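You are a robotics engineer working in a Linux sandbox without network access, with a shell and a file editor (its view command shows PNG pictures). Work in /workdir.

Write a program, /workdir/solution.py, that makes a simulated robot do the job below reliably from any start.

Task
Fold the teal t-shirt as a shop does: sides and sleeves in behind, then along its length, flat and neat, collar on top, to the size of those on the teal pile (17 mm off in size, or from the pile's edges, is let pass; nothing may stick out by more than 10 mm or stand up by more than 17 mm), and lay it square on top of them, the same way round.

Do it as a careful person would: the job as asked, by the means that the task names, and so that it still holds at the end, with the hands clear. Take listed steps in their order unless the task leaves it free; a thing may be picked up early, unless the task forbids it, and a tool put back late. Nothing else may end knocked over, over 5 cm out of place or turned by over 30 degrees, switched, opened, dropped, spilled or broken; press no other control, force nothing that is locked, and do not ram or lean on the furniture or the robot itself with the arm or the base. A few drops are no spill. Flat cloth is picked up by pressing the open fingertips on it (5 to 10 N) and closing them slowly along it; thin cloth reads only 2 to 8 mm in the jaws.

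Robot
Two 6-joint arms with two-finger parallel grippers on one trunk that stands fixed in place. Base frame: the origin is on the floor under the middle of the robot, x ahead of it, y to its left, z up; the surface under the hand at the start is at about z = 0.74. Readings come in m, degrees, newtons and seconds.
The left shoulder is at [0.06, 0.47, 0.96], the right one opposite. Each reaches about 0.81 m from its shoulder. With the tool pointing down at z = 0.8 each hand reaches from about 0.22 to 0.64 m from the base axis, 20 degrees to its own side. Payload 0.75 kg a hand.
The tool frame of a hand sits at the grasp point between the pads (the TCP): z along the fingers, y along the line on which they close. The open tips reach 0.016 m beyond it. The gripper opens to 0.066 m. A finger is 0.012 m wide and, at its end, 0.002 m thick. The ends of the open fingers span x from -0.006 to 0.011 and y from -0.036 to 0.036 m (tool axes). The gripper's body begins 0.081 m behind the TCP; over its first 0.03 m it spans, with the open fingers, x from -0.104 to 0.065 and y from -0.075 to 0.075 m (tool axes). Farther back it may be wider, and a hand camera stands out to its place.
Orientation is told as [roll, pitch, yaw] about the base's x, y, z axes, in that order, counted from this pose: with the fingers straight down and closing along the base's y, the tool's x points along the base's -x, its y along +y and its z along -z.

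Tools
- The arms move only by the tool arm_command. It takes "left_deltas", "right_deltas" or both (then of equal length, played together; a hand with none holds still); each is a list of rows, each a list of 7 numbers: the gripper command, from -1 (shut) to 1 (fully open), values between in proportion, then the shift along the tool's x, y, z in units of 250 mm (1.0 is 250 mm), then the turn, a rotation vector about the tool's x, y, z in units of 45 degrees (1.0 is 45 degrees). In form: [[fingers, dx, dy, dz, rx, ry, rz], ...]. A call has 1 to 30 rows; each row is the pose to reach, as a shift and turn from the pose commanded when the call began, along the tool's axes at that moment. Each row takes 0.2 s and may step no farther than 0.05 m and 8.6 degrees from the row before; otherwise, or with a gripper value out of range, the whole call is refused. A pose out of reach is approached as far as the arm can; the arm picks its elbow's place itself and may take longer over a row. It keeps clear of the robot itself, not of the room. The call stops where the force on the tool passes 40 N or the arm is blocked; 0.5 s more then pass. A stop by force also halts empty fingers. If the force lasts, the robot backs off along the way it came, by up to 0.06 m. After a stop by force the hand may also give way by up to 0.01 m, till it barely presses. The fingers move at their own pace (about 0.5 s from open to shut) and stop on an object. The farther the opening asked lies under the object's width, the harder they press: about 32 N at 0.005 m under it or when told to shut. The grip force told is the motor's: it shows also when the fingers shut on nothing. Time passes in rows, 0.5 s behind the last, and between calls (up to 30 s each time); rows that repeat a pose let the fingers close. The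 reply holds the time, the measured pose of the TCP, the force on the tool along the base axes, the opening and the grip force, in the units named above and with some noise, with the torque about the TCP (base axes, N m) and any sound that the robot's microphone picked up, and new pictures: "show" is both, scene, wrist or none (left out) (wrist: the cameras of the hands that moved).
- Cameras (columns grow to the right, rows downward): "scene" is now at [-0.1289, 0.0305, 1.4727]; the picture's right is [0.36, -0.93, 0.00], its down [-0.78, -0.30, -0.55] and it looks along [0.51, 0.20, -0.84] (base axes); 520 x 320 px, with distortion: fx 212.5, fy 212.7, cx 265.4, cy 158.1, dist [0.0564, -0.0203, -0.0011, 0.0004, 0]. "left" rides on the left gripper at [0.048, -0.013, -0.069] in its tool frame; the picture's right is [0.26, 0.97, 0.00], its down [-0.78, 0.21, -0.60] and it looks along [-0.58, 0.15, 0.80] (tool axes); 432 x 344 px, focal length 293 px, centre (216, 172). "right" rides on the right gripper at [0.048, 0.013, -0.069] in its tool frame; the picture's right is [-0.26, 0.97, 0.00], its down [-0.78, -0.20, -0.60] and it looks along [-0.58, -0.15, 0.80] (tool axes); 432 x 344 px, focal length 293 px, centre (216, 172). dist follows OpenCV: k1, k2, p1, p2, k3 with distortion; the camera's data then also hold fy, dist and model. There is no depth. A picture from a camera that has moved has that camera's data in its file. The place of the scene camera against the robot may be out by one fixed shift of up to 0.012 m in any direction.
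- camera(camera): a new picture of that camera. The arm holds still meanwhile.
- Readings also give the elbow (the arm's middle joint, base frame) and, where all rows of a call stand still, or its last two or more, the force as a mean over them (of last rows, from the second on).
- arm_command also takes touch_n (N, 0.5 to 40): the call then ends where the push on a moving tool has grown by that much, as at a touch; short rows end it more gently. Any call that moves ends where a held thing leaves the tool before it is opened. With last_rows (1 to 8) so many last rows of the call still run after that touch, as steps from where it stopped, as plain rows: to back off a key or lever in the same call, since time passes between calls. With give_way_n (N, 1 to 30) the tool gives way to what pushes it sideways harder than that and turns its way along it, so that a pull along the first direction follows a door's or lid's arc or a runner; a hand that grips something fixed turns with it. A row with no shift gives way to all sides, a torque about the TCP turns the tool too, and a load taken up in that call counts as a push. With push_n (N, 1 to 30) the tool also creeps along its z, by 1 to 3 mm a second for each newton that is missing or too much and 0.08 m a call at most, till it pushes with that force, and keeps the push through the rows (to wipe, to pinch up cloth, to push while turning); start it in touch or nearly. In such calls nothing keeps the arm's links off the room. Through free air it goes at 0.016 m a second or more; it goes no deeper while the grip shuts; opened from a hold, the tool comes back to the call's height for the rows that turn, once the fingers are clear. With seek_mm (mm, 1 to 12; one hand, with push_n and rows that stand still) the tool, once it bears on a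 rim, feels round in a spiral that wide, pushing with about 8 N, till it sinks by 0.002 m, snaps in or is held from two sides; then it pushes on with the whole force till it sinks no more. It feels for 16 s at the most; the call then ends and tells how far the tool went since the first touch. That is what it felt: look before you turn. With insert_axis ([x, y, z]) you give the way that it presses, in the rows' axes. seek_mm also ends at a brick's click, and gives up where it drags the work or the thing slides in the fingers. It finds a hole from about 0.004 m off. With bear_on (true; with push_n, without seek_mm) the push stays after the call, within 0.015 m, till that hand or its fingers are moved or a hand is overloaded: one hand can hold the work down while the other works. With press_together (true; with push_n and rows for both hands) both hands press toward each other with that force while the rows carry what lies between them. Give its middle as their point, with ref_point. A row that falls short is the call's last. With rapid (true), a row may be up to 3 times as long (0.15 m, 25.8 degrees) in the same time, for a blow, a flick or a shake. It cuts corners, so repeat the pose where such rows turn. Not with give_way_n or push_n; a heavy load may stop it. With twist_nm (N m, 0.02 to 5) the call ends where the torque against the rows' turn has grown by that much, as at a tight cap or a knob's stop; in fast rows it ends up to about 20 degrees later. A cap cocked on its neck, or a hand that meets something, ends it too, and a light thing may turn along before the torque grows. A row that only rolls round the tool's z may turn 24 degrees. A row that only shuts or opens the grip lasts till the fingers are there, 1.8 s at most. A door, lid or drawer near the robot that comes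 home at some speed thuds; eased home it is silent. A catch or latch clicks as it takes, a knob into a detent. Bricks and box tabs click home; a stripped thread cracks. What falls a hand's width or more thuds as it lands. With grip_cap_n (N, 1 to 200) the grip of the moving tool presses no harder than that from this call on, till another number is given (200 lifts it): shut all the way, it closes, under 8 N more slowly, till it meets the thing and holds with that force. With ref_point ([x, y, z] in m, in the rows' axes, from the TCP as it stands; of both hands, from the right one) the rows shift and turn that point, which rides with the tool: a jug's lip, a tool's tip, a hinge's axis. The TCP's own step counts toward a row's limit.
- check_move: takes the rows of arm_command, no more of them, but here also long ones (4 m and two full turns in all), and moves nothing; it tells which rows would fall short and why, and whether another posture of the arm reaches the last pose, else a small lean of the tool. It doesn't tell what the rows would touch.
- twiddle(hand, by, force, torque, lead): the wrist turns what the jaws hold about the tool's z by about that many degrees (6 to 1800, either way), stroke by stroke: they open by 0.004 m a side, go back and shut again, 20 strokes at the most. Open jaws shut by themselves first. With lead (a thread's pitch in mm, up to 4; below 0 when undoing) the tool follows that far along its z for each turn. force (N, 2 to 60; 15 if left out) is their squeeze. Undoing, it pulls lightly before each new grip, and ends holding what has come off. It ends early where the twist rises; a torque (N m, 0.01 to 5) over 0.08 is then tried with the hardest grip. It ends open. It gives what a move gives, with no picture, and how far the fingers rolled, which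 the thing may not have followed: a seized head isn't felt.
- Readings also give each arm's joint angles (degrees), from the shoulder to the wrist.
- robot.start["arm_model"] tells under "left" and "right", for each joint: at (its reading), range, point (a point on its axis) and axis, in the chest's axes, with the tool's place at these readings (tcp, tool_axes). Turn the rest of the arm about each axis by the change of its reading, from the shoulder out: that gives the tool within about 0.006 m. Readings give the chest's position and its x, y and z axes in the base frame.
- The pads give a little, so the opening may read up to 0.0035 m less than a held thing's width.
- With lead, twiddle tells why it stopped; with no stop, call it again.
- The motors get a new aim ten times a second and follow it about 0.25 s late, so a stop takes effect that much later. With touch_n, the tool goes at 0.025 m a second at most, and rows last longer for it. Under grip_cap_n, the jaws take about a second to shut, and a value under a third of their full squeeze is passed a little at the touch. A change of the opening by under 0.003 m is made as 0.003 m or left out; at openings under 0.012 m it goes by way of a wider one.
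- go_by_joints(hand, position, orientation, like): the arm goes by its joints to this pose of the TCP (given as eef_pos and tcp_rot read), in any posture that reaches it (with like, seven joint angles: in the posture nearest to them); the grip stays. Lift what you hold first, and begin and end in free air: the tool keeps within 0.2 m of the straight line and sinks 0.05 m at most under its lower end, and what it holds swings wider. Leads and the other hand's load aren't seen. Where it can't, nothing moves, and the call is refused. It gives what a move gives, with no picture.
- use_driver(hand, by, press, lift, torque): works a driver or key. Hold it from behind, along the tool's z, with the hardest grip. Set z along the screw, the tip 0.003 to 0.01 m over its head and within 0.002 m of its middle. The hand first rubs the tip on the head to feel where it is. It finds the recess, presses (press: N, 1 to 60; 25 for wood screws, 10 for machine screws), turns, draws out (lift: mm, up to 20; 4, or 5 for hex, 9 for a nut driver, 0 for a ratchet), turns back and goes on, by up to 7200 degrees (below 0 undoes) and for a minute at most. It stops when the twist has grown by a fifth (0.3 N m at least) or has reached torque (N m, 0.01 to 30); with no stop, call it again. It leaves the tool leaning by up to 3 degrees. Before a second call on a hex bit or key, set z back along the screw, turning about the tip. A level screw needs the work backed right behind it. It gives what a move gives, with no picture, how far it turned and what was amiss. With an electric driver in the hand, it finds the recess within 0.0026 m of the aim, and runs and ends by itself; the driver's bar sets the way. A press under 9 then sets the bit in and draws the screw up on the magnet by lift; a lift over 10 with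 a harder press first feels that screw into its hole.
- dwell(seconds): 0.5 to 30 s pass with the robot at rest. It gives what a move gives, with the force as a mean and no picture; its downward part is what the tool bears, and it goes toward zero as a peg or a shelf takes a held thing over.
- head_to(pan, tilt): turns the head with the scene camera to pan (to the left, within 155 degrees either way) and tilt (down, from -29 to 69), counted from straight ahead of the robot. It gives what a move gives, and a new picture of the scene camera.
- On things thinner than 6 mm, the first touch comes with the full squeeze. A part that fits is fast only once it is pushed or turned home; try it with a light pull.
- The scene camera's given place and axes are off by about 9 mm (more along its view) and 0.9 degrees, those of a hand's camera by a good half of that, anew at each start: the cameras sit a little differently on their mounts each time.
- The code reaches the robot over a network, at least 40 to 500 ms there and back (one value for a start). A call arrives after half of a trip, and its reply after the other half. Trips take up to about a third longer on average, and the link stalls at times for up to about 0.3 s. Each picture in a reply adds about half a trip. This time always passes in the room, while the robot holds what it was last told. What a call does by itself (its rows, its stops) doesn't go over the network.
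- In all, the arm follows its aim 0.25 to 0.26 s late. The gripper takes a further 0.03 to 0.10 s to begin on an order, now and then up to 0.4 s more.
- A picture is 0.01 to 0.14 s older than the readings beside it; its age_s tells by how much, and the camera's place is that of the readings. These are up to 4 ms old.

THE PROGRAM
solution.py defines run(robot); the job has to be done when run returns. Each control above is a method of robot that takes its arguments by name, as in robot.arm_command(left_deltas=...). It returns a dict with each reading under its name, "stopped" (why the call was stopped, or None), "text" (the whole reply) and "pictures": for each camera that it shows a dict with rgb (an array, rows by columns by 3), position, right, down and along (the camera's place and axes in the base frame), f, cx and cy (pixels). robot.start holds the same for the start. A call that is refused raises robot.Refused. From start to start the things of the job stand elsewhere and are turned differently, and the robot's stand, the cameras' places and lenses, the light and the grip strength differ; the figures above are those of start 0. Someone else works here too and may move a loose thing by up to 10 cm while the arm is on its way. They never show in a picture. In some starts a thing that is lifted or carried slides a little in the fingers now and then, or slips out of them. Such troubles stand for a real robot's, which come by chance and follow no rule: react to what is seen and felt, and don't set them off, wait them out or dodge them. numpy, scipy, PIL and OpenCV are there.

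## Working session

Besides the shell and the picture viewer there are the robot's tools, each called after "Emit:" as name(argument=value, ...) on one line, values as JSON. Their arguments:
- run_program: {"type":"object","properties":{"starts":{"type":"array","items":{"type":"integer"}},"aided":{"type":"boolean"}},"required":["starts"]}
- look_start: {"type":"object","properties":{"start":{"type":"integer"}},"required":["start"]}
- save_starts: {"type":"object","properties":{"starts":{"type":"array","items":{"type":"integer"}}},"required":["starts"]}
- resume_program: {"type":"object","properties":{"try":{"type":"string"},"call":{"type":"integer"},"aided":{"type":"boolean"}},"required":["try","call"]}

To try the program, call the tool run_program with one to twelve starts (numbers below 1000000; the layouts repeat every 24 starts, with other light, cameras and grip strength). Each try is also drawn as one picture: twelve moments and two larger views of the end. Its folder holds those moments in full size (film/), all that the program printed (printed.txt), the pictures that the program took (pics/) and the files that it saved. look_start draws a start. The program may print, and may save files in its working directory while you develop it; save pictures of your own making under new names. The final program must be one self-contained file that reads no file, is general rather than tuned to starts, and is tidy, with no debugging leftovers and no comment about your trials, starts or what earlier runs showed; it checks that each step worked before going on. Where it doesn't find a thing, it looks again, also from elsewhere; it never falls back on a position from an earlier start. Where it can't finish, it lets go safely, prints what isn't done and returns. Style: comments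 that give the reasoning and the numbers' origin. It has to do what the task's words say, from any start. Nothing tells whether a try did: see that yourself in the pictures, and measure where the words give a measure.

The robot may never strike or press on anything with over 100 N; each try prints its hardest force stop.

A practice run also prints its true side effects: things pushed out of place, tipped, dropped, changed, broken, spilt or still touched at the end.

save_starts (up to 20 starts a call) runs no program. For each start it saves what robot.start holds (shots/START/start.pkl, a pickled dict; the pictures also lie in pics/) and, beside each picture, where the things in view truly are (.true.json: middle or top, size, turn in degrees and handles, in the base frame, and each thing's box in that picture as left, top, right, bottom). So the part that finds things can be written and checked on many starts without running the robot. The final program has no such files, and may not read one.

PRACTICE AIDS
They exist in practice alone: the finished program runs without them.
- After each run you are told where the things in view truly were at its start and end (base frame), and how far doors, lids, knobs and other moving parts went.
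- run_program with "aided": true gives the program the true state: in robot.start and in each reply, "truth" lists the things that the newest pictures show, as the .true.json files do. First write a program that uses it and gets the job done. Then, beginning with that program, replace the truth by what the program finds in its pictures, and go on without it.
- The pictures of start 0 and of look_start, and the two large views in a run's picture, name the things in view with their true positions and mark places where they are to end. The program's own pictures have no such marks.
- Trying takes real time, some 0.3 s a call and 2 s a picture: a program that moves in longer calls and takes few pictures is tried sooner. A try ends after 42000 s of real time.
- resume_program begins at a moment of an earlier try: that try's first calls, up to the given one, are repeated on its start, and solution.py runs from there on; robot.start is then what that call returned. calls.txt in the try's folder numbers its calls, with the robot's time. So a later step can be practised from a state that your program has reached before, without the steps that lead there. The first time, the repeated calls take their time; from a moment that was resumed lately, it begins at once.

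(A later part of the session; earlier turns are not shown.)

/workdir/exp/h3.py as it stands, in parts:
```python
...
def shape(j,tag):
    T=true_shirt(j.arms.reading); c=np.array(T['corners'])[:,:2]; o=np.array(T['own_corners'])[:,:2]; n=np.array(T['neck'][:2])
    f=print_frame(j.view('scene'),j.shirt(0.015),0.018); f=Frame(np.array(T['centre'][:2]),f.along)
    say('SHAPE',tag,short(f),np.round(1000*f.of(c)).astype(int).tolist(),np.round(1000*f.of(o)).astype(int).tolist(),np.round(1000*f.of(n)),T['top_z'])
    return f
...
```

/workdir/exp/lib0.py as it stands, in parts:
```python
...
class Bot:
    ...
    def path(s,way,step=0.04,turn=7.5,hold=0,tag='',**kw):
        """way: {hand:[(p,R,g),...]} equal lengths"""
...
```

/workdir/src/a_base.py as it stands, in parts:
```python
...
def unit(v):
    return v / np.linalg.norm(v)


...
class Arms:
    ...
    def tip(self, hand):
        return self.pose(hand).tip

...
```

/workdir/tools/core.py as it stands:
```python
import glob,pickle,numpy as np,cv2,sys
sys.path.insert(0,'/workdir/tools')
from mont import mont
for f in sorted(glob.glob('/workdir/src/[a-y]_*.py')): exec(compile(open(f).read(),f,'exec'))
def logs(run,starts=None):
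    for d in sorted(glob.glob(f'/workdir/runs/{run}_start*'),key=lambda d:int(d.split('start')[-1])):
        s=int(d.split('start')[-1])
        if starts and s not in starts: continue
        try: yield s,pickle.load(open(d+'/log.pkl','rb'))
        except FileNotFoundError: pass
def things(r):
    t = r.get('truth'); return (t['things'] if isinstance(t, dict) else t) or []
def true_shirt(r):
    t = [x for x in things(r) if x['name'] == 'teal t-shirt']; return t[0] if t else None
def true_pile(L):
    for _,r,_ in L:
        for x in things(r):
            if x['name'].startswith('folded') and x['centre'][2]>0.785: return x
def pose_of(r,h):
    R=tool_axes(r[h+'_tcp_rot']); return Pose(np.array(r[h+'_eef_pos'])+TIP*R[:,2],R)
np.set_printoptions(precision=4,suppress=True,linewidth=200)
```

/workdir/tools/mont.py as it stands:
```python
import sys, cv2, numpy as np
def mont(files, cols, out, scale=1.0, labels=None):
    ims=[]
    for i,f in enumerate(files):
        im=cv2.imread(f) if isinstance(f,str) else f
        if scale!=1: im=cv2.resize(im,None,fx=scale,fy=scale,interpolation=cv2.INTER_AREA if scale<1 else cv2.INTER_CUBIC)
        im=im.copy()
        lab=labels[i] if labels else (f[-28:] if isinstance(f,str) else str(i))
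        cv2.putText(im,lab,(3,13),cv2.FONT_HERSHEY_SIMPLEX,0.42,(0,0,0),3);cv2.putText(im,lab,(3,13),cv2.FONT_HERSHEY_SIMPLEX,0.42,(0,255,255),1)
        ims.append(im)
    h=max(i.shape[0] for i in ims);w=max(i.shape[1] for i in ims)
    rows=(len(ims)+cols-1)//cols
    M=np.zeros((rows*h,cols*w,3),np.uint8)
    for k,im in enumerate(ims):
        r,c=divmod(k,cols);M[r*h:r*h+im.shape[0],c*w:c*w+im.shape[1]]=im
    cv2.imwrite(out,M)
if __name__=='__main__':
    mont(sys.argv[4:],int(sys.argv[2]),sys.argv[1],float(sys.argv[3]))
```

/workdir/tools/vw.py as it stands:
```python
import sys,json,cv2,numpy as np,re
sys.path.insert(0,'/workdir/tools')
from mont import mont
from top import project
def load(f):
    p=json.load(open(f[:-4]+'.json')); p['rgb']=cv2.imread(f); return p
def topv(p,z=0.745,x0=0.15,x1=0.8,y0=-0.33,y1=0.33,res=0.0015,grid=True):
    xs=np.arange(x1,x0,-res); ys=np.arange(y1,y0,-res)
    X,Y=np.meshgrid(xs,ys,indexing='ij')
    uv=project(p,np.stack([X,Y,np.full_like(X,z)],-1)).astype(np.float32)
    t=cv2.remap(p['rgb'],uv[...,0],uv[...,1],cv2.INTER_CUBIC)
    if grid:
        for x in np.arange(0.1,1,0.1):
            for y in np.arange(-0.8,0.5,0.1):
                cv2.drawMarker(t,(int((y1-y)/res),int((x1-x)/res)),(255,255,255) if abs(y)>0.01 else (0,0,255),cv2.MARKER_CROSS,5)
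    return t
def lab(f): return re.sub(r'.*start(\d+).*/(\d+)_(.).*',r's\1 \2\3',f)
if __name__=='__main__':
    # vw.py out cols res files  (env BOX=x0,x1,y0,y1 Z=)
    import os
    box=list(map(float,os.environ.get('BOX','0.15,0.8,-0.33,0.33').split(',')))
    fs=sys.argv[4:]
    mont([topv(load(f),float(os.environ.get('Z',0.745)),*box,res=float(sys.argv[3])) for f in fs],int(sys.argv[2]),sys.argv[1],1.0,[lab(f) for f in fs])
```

```bash
cd /workdir && for s in 123 125 139 134 136 121; do echo "== $s"; awk '/stage/{on=1} on' runs/064_start$s/log.txt | grep -E "> folded|SLABS|fetch_pile.*!|reach" | cut -c1-150 | head -14; done; python3 - <<'E'
import sys; sys.path.insert(0,'tools')
from core import *
import json
for d in sorted(glob.glob('/workdir/shots/*'),key=lambda d:int(d.split('/')[-1])):
    f=glob.glob(d+'/**/*scene*.true.json',recursive=True)
    if not f: continue
    t=json.load(open(f[0])); t=t['things'] if isinstance(t,dict) else t
    print(d.split('/')[-1],[(x['name'],x['centre'],x.get('yaw')) for x in t if not x['name'].startswith('teal t') and (not x['name'].startswith('fold') or x['centre'][2]>0.785)])
E
```

```text
== 123
  > folded -> F(0.445,-0.522,16.3)
[83] job.fetch_pile.slide.press! right t=202.1 real=2332  
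  > folded -> F(0.375,-0.194,17.3)
[86] job.fetch_pile.slide.press! both t=212.2 real=2351  
  > folded -> F(0.376,-0.198,15.0)
[89] job.fetch_pile.slide.press! both t=223.2 real=2367  
  > folded -> F(0.376,-0.193,10.8)
[92] job.fetch_pile.slide.press! both t=234.5 real=2384  
  > folded -> F(0.376,-0.194,9.5)
== 125
  > folded -> F(0.393,-0.644,13.6)
[57] job.fetch_pile.slide.press! right t=179.9 real=2094  
  > folded -> F(0.377,-0.188,14.9)
[60] job.fetch_pile.slide.press! both t=190.8 real=2114  
  > folded -> F(0.377,-0.193,11.7)
[63] job.fetch_pile.slide.press! both t=202.6 real=2132  
  > folded -> F(0.376,-0.193,8.5)
[66] job.fetch_pile.slide.press! both t=214.4 real=2150  
  > folded -> F(0.376,-0.193,8.3)
== 139
  > folded -> F(0.432,-0.396,17.5)
[62] job.fetch_pile.slide.press! right t=190.6 real=2153  
  > folded -> F(0.379,-0.193,18.5)
[65] job.fetch_pile.slide.press! both t=201.7 real=2174  
  > folded -> F(0.378,-0.197,14.1)
[68] job.fetch_pile.slide.press! both t=214.1 real=2195  
  > folded -> F(0.375,-0.192,10.9)
[71] job.fetch_pile.slide.press! both t=226.7 real=2213  
  > folded -> F(0.375,-0.192,9.3)
== 134
  > folded -> F(0.478,-0.497,-30.8)
[75] job.fetch_pile.slide.press! right t=207.3 real=2431  
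  > folded -> F(0.377,-0.191,-28.8)
[78] job.fetch_pile.slide.press! both t=218.0 real=2447  
  > folded -> F(0.382,-0.189,-8.2)
[81] job.fetch_pile.slide.press! both t=229.8 real=2465  
  > folded -> F(0.381,-0.190,-7.1)
[84] job.fetch_pile.slide.press! both t=241.8 real=2484  
  > folded -> F(0.381,-0.190,-6.5)
SLABS fetched [(0.378, -0.195, -7.0), (0.382, -0.208, -7.0)]
  > folded -> F(0.403,-0.184,3.4)
SLABS laid [(0.378, -0.195, -7.0), (0.382, -0.208, -7.0)]
  > folded -> F(0.388,-0.456,-48.6)
[113] job.return_pile.shove right t=316.0 real=3211  ["right hand out of reach, approached as far as the arm can: row 13 (row 13: the arm would meet t
== 136
  > folded -> F(0.464,-0.543,-32.3)
[57] job.fetch_pile.slide.press! right t=183.7 real=2073  
  > folded -> F(0.378,-0.193,-30.4)
[60] job.fetch_pile.slide.press! both t=195.0 real=2095  
  > folded -> F(0.382,-0.181,-5.1)
SLABS fetched [(0.381, -0.184, -6.0)]
  > folded -> F(0.396,-0.188,-10.7)
SLABS laid [(0.381, -0.184, -6.0)]
  > folded -> F(0.408,-0.447,-39.0)
  > folded -> F(0.497,-0.524,-20.7)
  > folded -> F(0.473,-0.563,-44.4)
SLABS home [(0.461, -0.548, -37.0), (0.457, -0.55, -36.0), (0.454, -0.535, -37.0)]
== 121
  > folded -> F(0.503,-0.490,-1.0)
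[72] job.fetch_pile.slide.press! right t=210.0 real=2403  
  > folded -> F(0.378,-0.192,0.2)
SLABS fetched [(0.378, -0.193, -1.0), (0.384, -0.2, 0.0)]
  > folded -> F(0.389,-0.188,2.5)
SLABS laid [(0.378, -0.193, -1.0), (0.384, -0.2, 0.0)]
  > folded -> F(0.443,-0.426,-21.0)
0 [('folded teal t-shirt', [0.45, -0.392, 0.792], -94.0)]
1 []
2 [('folded teal t-shirt', [0.357, -0.592, 0.792], -117.0)]
3 []
4 [('folded teal t-shirt', [0.541, -0.53, 0.792], -78.0)]
5 []
6 [('folded teal t-shirt', [0.473, -0.405, 0.792], -57.0)]
7 [('folded teal t-shirt', [0.427, -0.647, 0.792], -112.0)]
8 [('folded teal t-shirt', [0.325, -0.515, 0.792], -70.0)]
9 []
10 [('folded teal t-shirt', [0.401, -0.423, 0.792], -119.0)]
11 [('folded teal t-shirt', [0.354, -0.384, 0.792], -82.0)]
12 [('folded teal t-shirt', [0.481, -0.469, 0.792], -102.0)]
13 []
14 [('folded teal t-shirt', [0.475, -0.495, 0.792], -120.0)]
15 []
16 []
17 []
18 [('folded teal t-shirt', [0.42, -0.523, 0.792], -90.0)]
19 [('folded teal t-shirt', [0.428, -0.391, 0.792], -73.0)]
```

```bash
cd /workdir && cat tools/pics.py; cat tools/t8.py; python3 tools/t8.py 064 | cut -c1-220
```

```text
# pics.py out cols scale run cam tagregex[:k] [starts]   -> montage of pictures in log.pkl; cam 'top' = rectified scene
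import sys,pickle,re,glob,os,cv2,numpy as np
sys.path.insert(0,'/workdir/tools')
from mont import mont
from vw import topv
out,cols,scale,run=sys.argv[1],int(sys.argv[2]),float(sys.argv[3]),sys.argv[4]
specs=sys.argv[5].split(',')
ds=sorted(glob.glob(f'/workdir/runs/{run}_start*'),key=lambda d:int(d.split('start')[-1]))
if len(sys.argv)>6: ds=[f'/workdir/runs/{run}_start{s}' for s in sys.argv[6].split(',')]
box=list(map(float,os.environ.get('BOX','0.18,0.72,-0.29,0.29').split(',')))
crop=os.environ.get('CROP')
ims=[];labs=[]
for d in ds:
    try: L=pickle.load(open(d+'/log.pkl','rb'))
    except Exception as e: continue
    v=open(d+'/log.txt').readline().split()[1:2]
    for sp in specs:
        cam,tag,*k=sp.split(':')
        c={'top':'scene','s':'scene','l':'left','r':'right','tl':'left','tr':'right'}[cam]
        hits=[(t,r['pictures'][c]) for t,r,_ in L if re.search(tag,t) and c in (r.get('pictures') or {})]
        if k:
            try: hits=[hits[int(k[0])]]
            except IndexError: hits=[]
        if not hits and len(specs)>1 and ims: ims.append(np.zeros_like(ims[-1])); labs.append('')
        for t,p in hits:
            p=dict(p); p['rgb']=np.ascontiguousarray(p['rgb'][...,::-1])
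            if cam[0]=='t': im=topv(p,float(os.environ.get('Z',0.745)),*box,res=0.002/scale)
            else:
                im=p['rgb']
                if crop: x0,y0,x1,y1=map(int,crop.split(',')); im=im[y0:y1,x0:x1]
                im=cv2.resize(im,None,fx=scale,fy=scale,interpolation=cv2.INTER_AREA if scale<1 else cv2.INTER_CUBIC)
            ims.append(im); labs.append(f"s{d.split('start')[-1]} v{''.join(v)} {t}")
mont(ims,cols,out,1.0,labs)
exec(open('tools/core.py').read())
import re
tags=['fold_near_side.let_go','smooth.press.stand','fold_far_side.let_go','fold_length.let_go','stage.*stand_back','turn_onto_pile.let_go']
print(tags)
for run in sys.argv[1].split(','):
  for s,L in logs(run):
    out=[]
    for tag in tags:
        rs=[(i,r) for i,(t,r,_) in enumerate(L) if re.search(tag,t) and true_shirt(r) and r.get('pictures')]
        out.append(f"{1000*(true_shirt(rs[-1][1])['top_z']-(0.802 if 'onto' in tag else 0.74)):3.0f}@{rs[-1][0]:<3d}" if rs else '   -   ')
    rs=[r for t,r,_ in L if 'fold_far_side.let_go' in t and true_shirt(r)]
    print(run,s,*out, [round(1000*(c[2]-0.74)) for c in true_shirt(rs[-1])['own_corners']] if rs else '')
['fold_near_side.let_go', 'smooth.press.stand', 'fold_far_side.let_go', 'fold_length.let_go', 'stage.*stand_back', 'turn_onto_pile.let_go']
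064 120  35@27   36@30   38@37   40@49   37@52   44@70  [10, 10, 5, 30]
064 121  38@42   39@45   40@52   39@64   37@67   40@85  [12, 9, 23, 27]
064 123  37@48   34@51   34@63   40@75   38@78     -    [16, 17, 5, 19]
064 125  32@27   29@30   31@37   40@49   37@52     -    [20, 17, 10, 26]
064 128  38@102  41@105    -       -       -       -    
064 131  34@37   31@40   32@47   50@59   43@62   35@83  [14, 26, 15, 19]
064 134  36@37   36@40   37@47   50@64   39@70   49@97  [13, 20, 5, 27]
064 135  35@27   27@30   29@42   38@54   33@57   38@78  [12, 16, 11, 26]
064 136  38@27   36@30   35@37   37@49   36@52   38@73  [14, 10, 7, 35]
064 137    -       -       -       -       -       -    
064 138  27@27   27@30   27@42   41@54   39@57   35@75  [20, 16, 18, 19]
064 139  33@27   32@30   32@42   49@54   46@57     -    [14, 17, 23, 20]
```

```bash
cd /workdir && python3 tools/pics.py /tmp/a.png 4 1.0 064 'r:look_down:-1' 120,121,131,134,135,136,138 && python3 tools/pics.py /tmp/b.png 4 1.0 064 'r:look_down:0' 120,121,123,125,131,134,135,136,138,139
```

```text
(no output)
```

View /tmp/a.png

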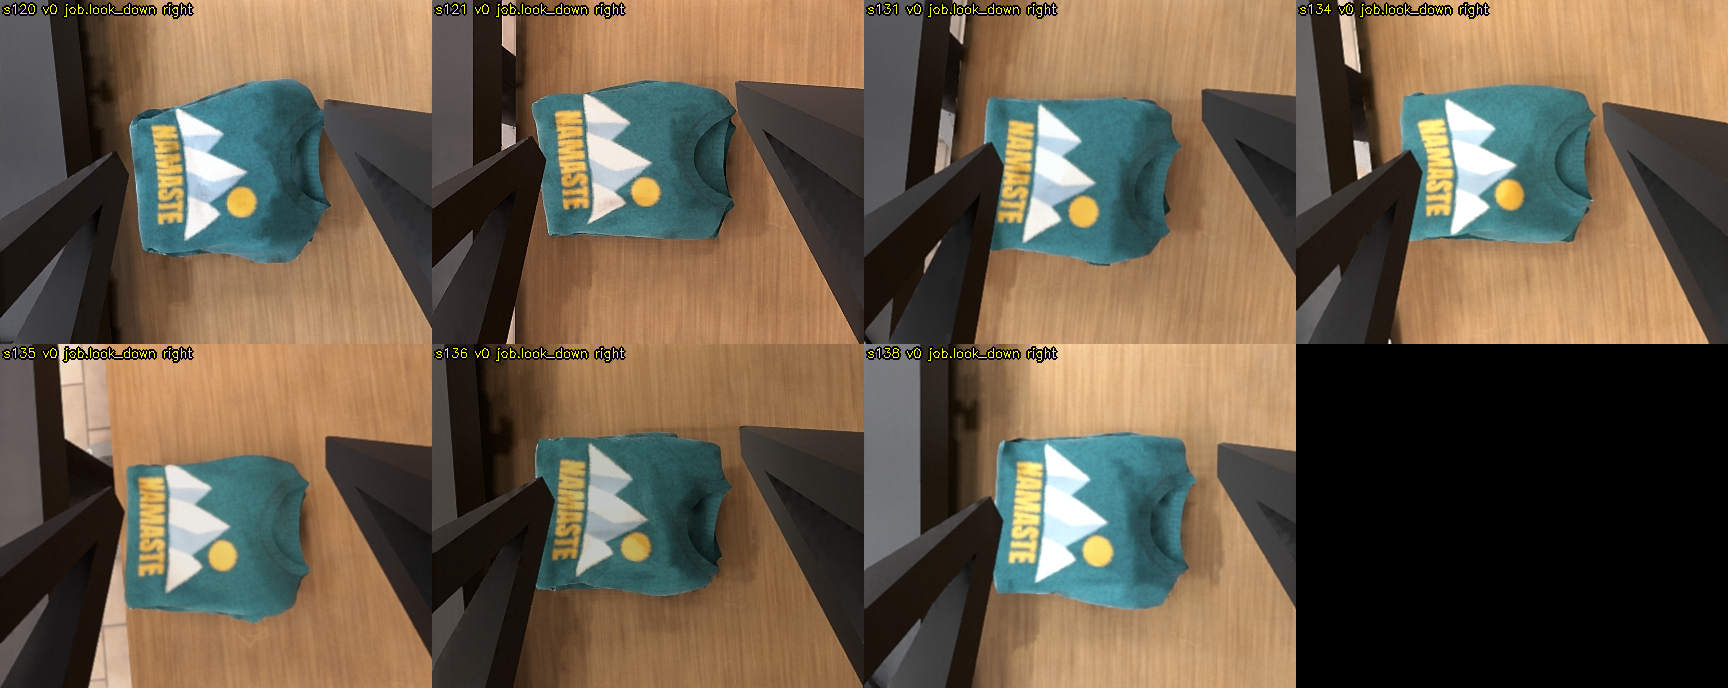

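View /tmp/b.png

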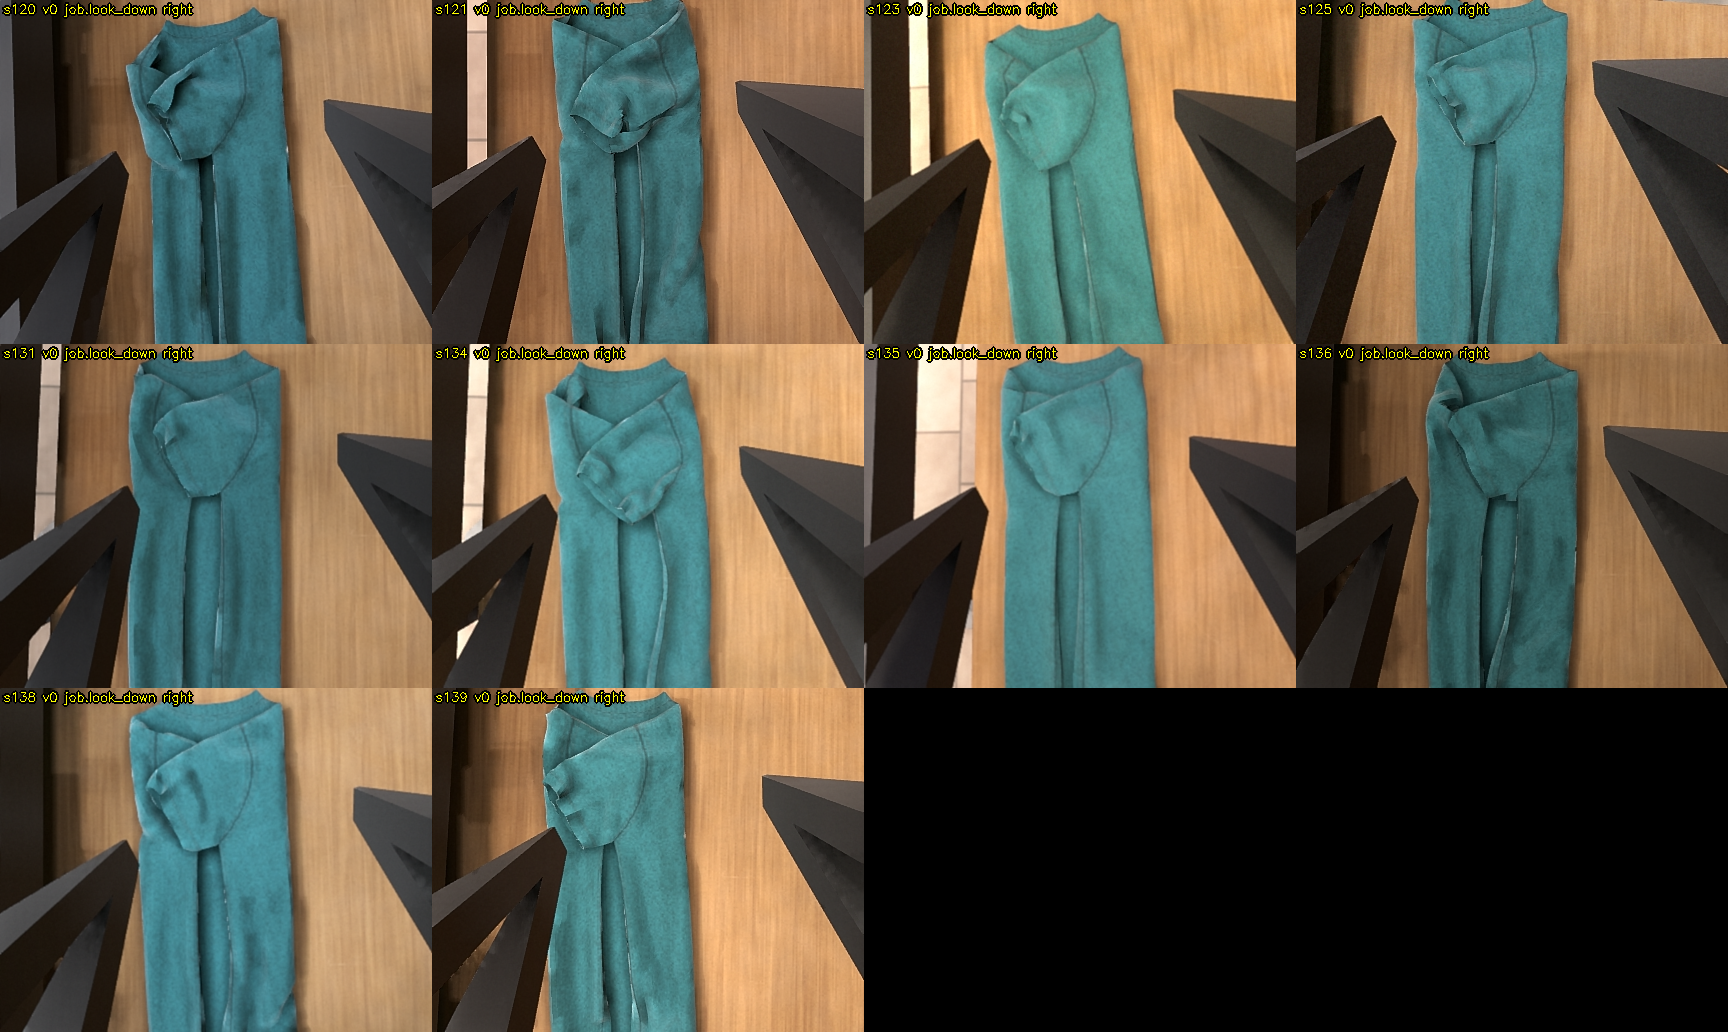

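```bash
cd /workdir && cat tools/t9.py; BOX=0.16,0.66,-0.25,0.35 python3 tools/pics.py /tmp/a.png 6 1.0 064 'top:calibrate.stand_back:-1,top:spread.let_go:0' 120,121,123,125,131,134,135,136,139; python3 tools/pics.py /tmp/b.png 5 0.8 064 'l:pinch_open_side.*pinch both:0' ; for s in 120 121 123 125 128 131 134 135 136 137 138 139; do echo "$s $(grep -c 'pinch_open_side.*pinch!' runs/064_start$s/log.txt) $(grep -A1 'pinch_open_side.*pinch!' runs/064_start$s/log.txt | grep ' left tip' | sed 's/.*gap//' | tr '\n' ' ') $(grep -m3 'corner_close_up left' runs/064_start$s/log.txt | sed -n 2p)"; done
```

```text
exec(open('tools/core.py').read())
ims=[];labs=[]
run=sys.argv[1]
for s,L in logs(run):
    i=[k for k,(t,r,_) in enumerate(L) if 'spread.pinch both' in t][0]
    k=[k for k,(t,r,_) in enumerate(L) if 'spread.carry' in t][0]
    e=[k for k,(t,r,_) in enumerate(L) if 'spread.let_go' in t][0]
    T=true_shirt(L[i][1]); oc=np.array(T['own_corners']); H=np.array(true_shirt(L[k][1])['own_corners'])
    print(s,'heap dir',round(heading(np.array(T['neck'])-T['centre'])),'grip-corner L',np.round(1000*(pose_of(L[k][1],'left').tip-H[3])),'R',np.round(1000*(pose_of(L[k][1],'right').tip-H[2])))
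    if s in map(int,sys.argv[2].split(',')):
      for h in HANDS:
        p=L[i][1]['pictures'][h]; im=np.ascontiguousarray(p['rgb'][...,::-1]); V=View(p)
        for c in oc: cv2.circle(im,tuple(np.round(V.pixels(c)).astype(int)),4,(0,0,255),1)
        q=pose_of(L[k-1][1],h)
        for sg in (-1,1): cv2.circle(im,tuple(np.round(V.pixels(q.tip+sg*0.0275*q.axes[:,1])).astype(int)),3,(0,255,255),-1)
        ims.append(im); labs.append(f'{s} {h}')
      from vw import topv
      p=dict(L[e][1]['pictures']['scene']); p['rgb']=np.ascontiguousarray(p['rgb'][...,::-1]); ims.append(topv(p,0.745,0.18,0.70,-0.25,0.40,res=0.0015)); labs.append('')
mont(ims,3,'v/a.png',1.0,labs)
120 1  0.0013      > corner_close_up left [0.2533, -0.155] -> [ 0.2539 -0.1595]
121 4  0.0    0.0    0.0    0.0022      > corner_close_up left [0.2724, -0.1492] -> [ 0.2773 -0.1319]
123 5  0.0004    0.0336    0.0    0.034    0.0023      > corner_close_up left [0.248, -0.1453] -> [ 0.2462 -0.1506]
125 1  0.0022      > corner_close_up left [0.28, -0.1424] -> [ 0.2758 -0.1519]
128 2  0.0014    0.0015      > corner_close_up left [0.2544, -0.1064] -> [ 0.2556 -0.1322]
131 3  0.0023      > corner_close_up left [0.27, -0.1364] -> [ 0.2636 -0.1558]
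134 3  0.0    0.0    0.0018      > corner_close_up left [0.2675, -0.1405] -> [ 0.2688 -0.1262]
135 1  0.0031      > corner_close_up left [0.275, -0.1345] -> [ 0.2805 -0.1486]
136 1  0.0029      > corner_close_up left [0.273, -0.1457] -> [ 0.2775 -0.1485]
137 4  0.0    0.0    0.0    0.0022      > corner_close_up left [0.269, -0.1345] -> [ 0.265 -0.131]
138 1  0.0016      > corner_close_up left [0.2753, -0.149] -> [ 0.2751 -0.1629]
139 1  0.002      > corner_close_up left [0.275, -0.1597] -> [ 0.2795 -0.1703]
```

View /tmp/a.png

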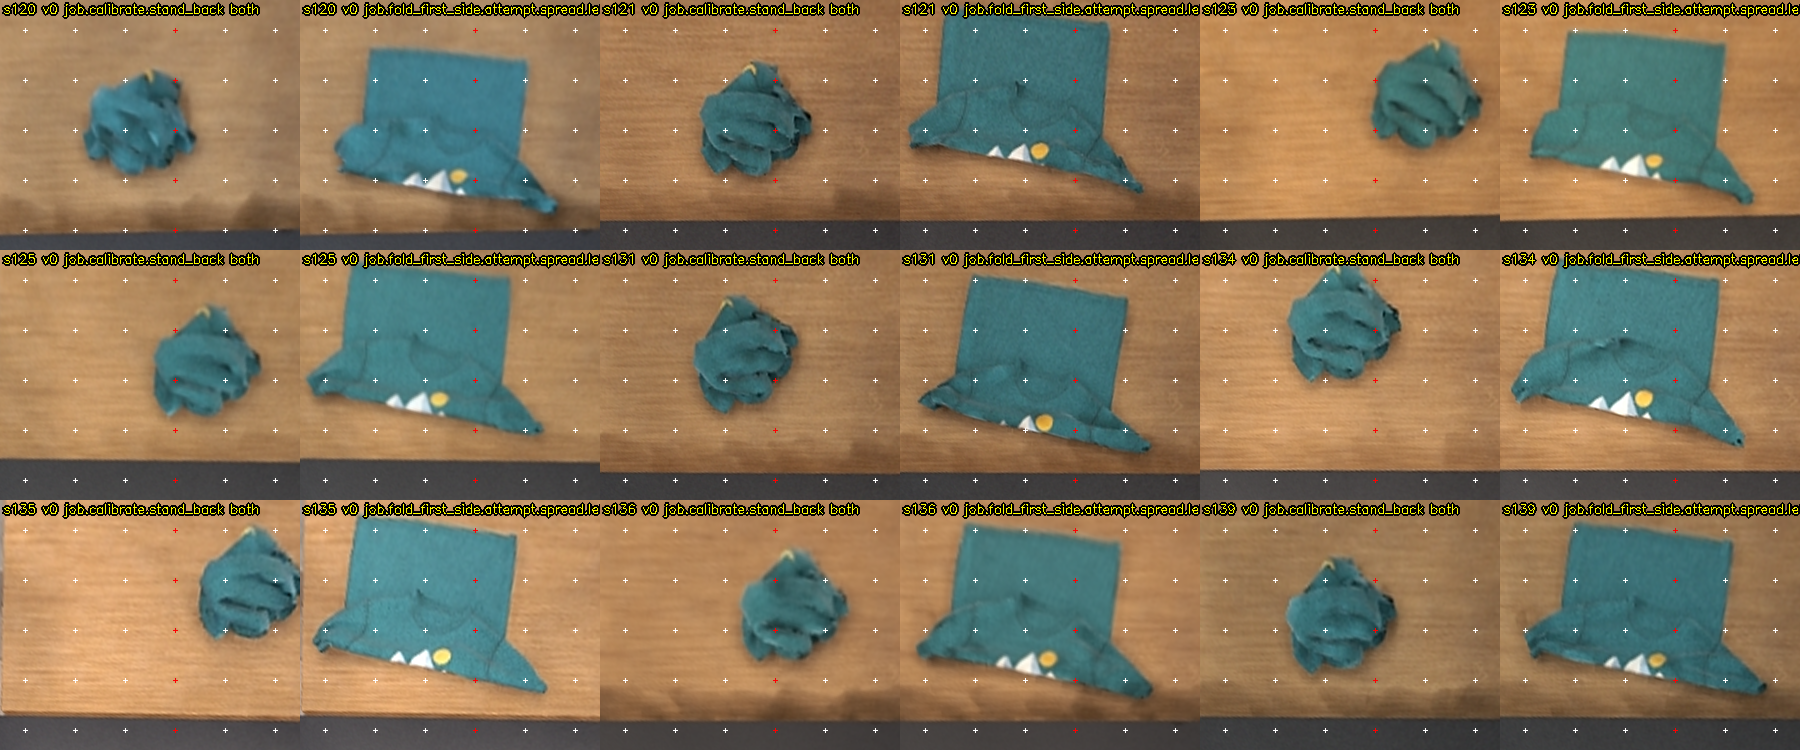

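View /tmp/b.png

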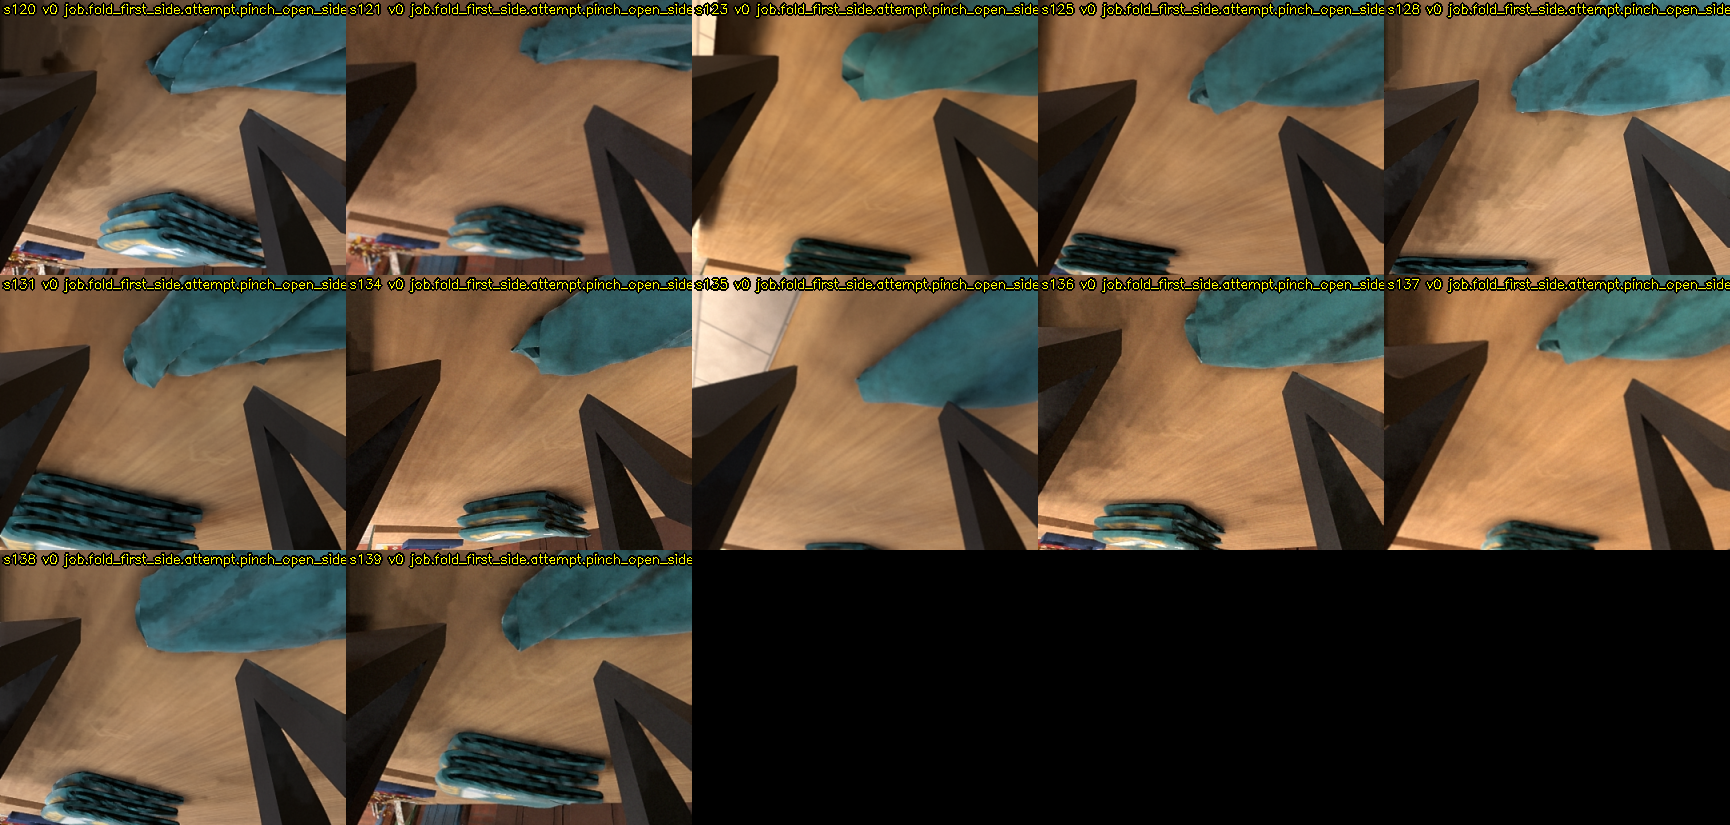

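```bash
cd /workdir && python3 tools/pics.py /tmp/a.png 5 0.8 064 'l:fold_near_side.carry:-1' 120,121,123,125,131,134,135,136,138,139;  BOX=0.22,0.52,0.08,0.38 python3 tools/pics.py /tmp/b.png 5 2.2 064 'top:smooth.press.stand_back:-1' 120,121,123,125,131,134,135,136,138,139; python3 - <<'E'
import cv2,numpy as np
a,b=cv2.imread('/tmp/a.png'),cv2.imread('/tmp/b.png'); w=max(a.shape[1],b.shape[1])
cv2.imwrite('/tmp/a.png',np.vstack([np.pad(x,((0,0),(0,w-x.shape[1]),(0,0))) for x in (a,b)]))
E
```

```text
(no output)
```

View /tmp/a.png

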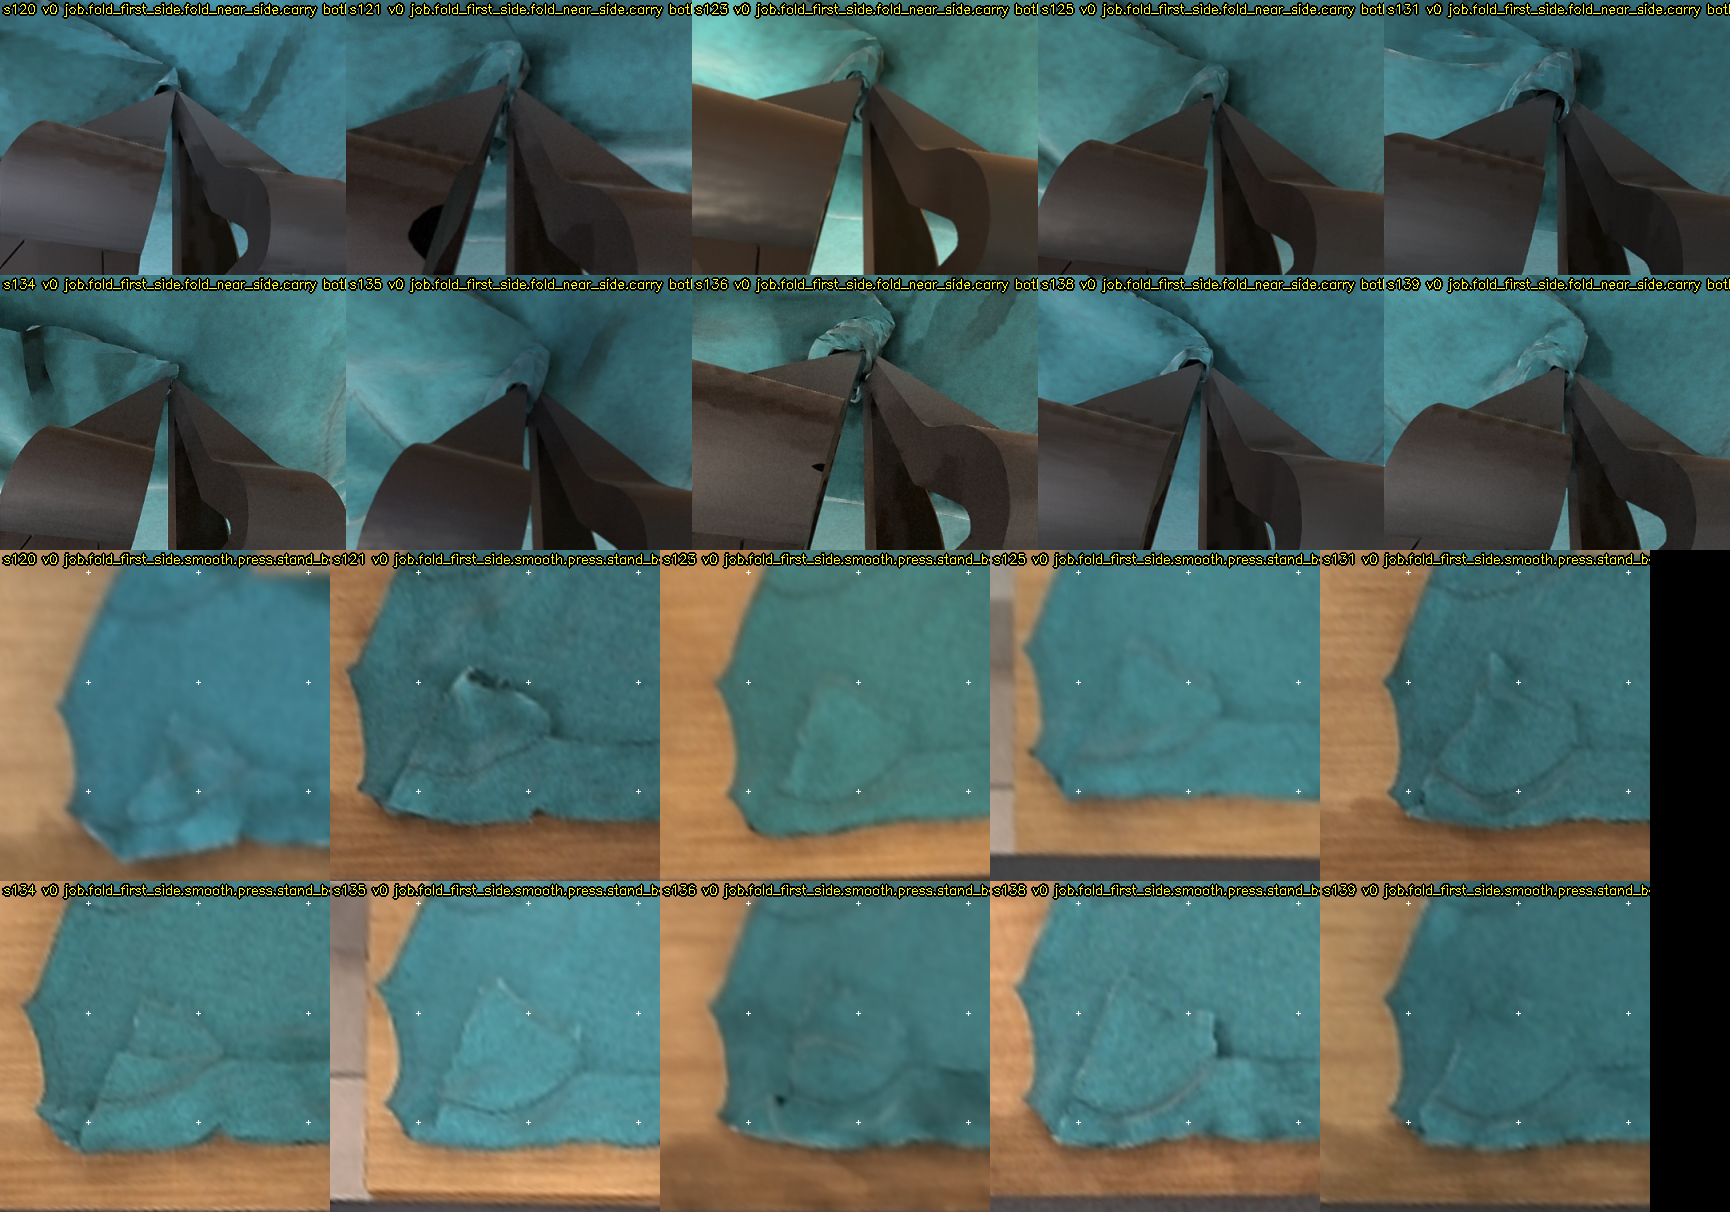

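```bash
cd /workdir && cat > tools/u2.py <<'E'
exec(open('tools/core.py').read())
import re
run,pat,hand,ci=sys.argv[1],sys.argv[2],sys.argv[3],int(sys.argv[4]); starts=list(map(int,sys.argv[5].split(','))) if len(sys.argv)>5 else None
ims=[];labs=[]
for s,L in logs(run,starts):
    st=glob.glob(f'/workdir/runs/{run}_start{s}/state.pkl')[0]; corr=pickle.load(open(st,'rb'))[0]
    for i,(t,r,c) in enumerate(L):
        if re.search(pat+'.*pinch!',t) and c and hand in c:
            p0=L[i-1][1]; T=true_shirt(p0); q=pose_of(p0,hand); q1=pose_of(r,hand)
            oc=np.array(T['own_corners'][ci]); ex=unit(np.append(q.axes[:2,0],0)); ey=unit(np.append(q.axes[:2,1],0))
            d=oc-q1.tip
            print(s,i,'corner z',round(1000*(oc[2]-0.74)),'rel tip x,y',round(1000*d@ex),round(1000*d@ey),'rot',r[hand+'_tcp_rot'],'z',round(1000*(q1.tip[2]-0.74)),'gap',r[hand+'_finger_gap'])
            for rr in (p0,r):
                p=rr['pictures'][hand]; im=np.ascontiguousarray(p['rgb'][...,::-1])[20:230,90:340].copy()
                ims.append(im); labs.append(f"{s}.{i} {r[hand+'_finger_gap']}")
mont(ims[:48],8,'/tmp/a.png',0.9,labs[:48])
E
python3 tools/u2.py 064 pinch_open_side left 2
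```

```text
120 20 corner z 7 rel tip x,y 12 6 rot [-0.3, -24.3, -72.6] z 10 gap 0.0013
121 20 corner z 7 rel tip x,y -14 0 rot [0.1, -18.1, -71.0] z -2 gap 0.0
121 25 corner z 11 rel tip x,y -10 -5 rot [3.9, -20.7, -72.7] z 2 gap 0.0
121 30 corner z 10 rel tip x,y -14 -9 rot [-2.9, -21.4, -69.7] z 5 gap 0.0
121 35 corner z 11 rel tip x,y -13 -15 rot [6.2, -17.9, -73.2] z -1 gap 0.0022
123 20 corner z 3 rel tip x,y 6 5 rot [0.0, -21.5, -73.1] z 12 gap 0.0004
123 25 corner z 3 rel tip x,y -3 5 rot [3.4, -17.7, -73.8] z 13 gap 0.0336
123 30 corner z 3 rel tip x,y 8 2 rot [-2.7, -22.0, -72.3] z 4 gap 0.0
123 35 corner z 3 rel tip x,y -2 3 rot [5.9, -17.4, -75.0] z 16 gap 0.034
123 41 corner z 3 rel tip x,y 4 7 rot [0.1, -23.0, -72.6] z 5 gap 0.0023
125 20 corner z 14 rel tip x,y 24 8 rot [0.1, -25.9, -70.5] z 7 gap 0.0022
128 20 corner z 7 rel tip x,y 15 11 rot [0.1, -15.0, -71.1] z 7 gap 0.0014
128 95 corner z 1 rel tip x,y 89 295 rot [-0.1, -21.3, -69.5] z 8 gap 0.0015
131 20 corner z 12 rel tip x,y 24 8 rot [0.3, -23.1, -70.9] z 9 gap 0.0023
134 20 corner z 14 rel tip x,y -15 2 rot [-0.5, -15.9, -71.0] z 20 gap 0.0
134 25 corner z 14 rel tip x,y -21 -4 rot [3.6, -14.3, -71.2] z 23 gap 0.0
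134 30 corner z 14 rel tip x,y -11 -10 rot [-2.1, -19.1, -71.6] z 6 gap 0.0018
135 20 corner z 7 rel tip x,y 11 11 rot [-0.1, -21.9, -70.7] z 8 gap 0.0031
136 20 corner z 5 rel tip x,y -5 11 rot [-0.1, -23.8, -70.8] z 5 gap 0.0029
137 20 corner z 14 rel tip x,y 4 4 rot [0.1, -15.7, -70.6] z -2 gap 0.0
137 25 corner z 12 rel tip x,y 0 1 rot [3.4, -14.4, -71.9] z 2 gap 0.0
137 30 corner z 12 rel tip x,y 5 -6 rot [-2.9, -22.0, -70.4] z 2 gap 0.0
137 35 corner z 11 rel tip x,y 5 -9 rot [6.3, -15.0, -72.1] z -2 gap 0.0022
138 20 corner z 6 rel tip x,y 16 17 rot [0.1, -29.9, -71.1] z 8 gap 0.0016
139 20 corner z 6 rel tip x,y 18 1 rot [-0.3, -31.4, -71.0] z 6 gap 0.002
```

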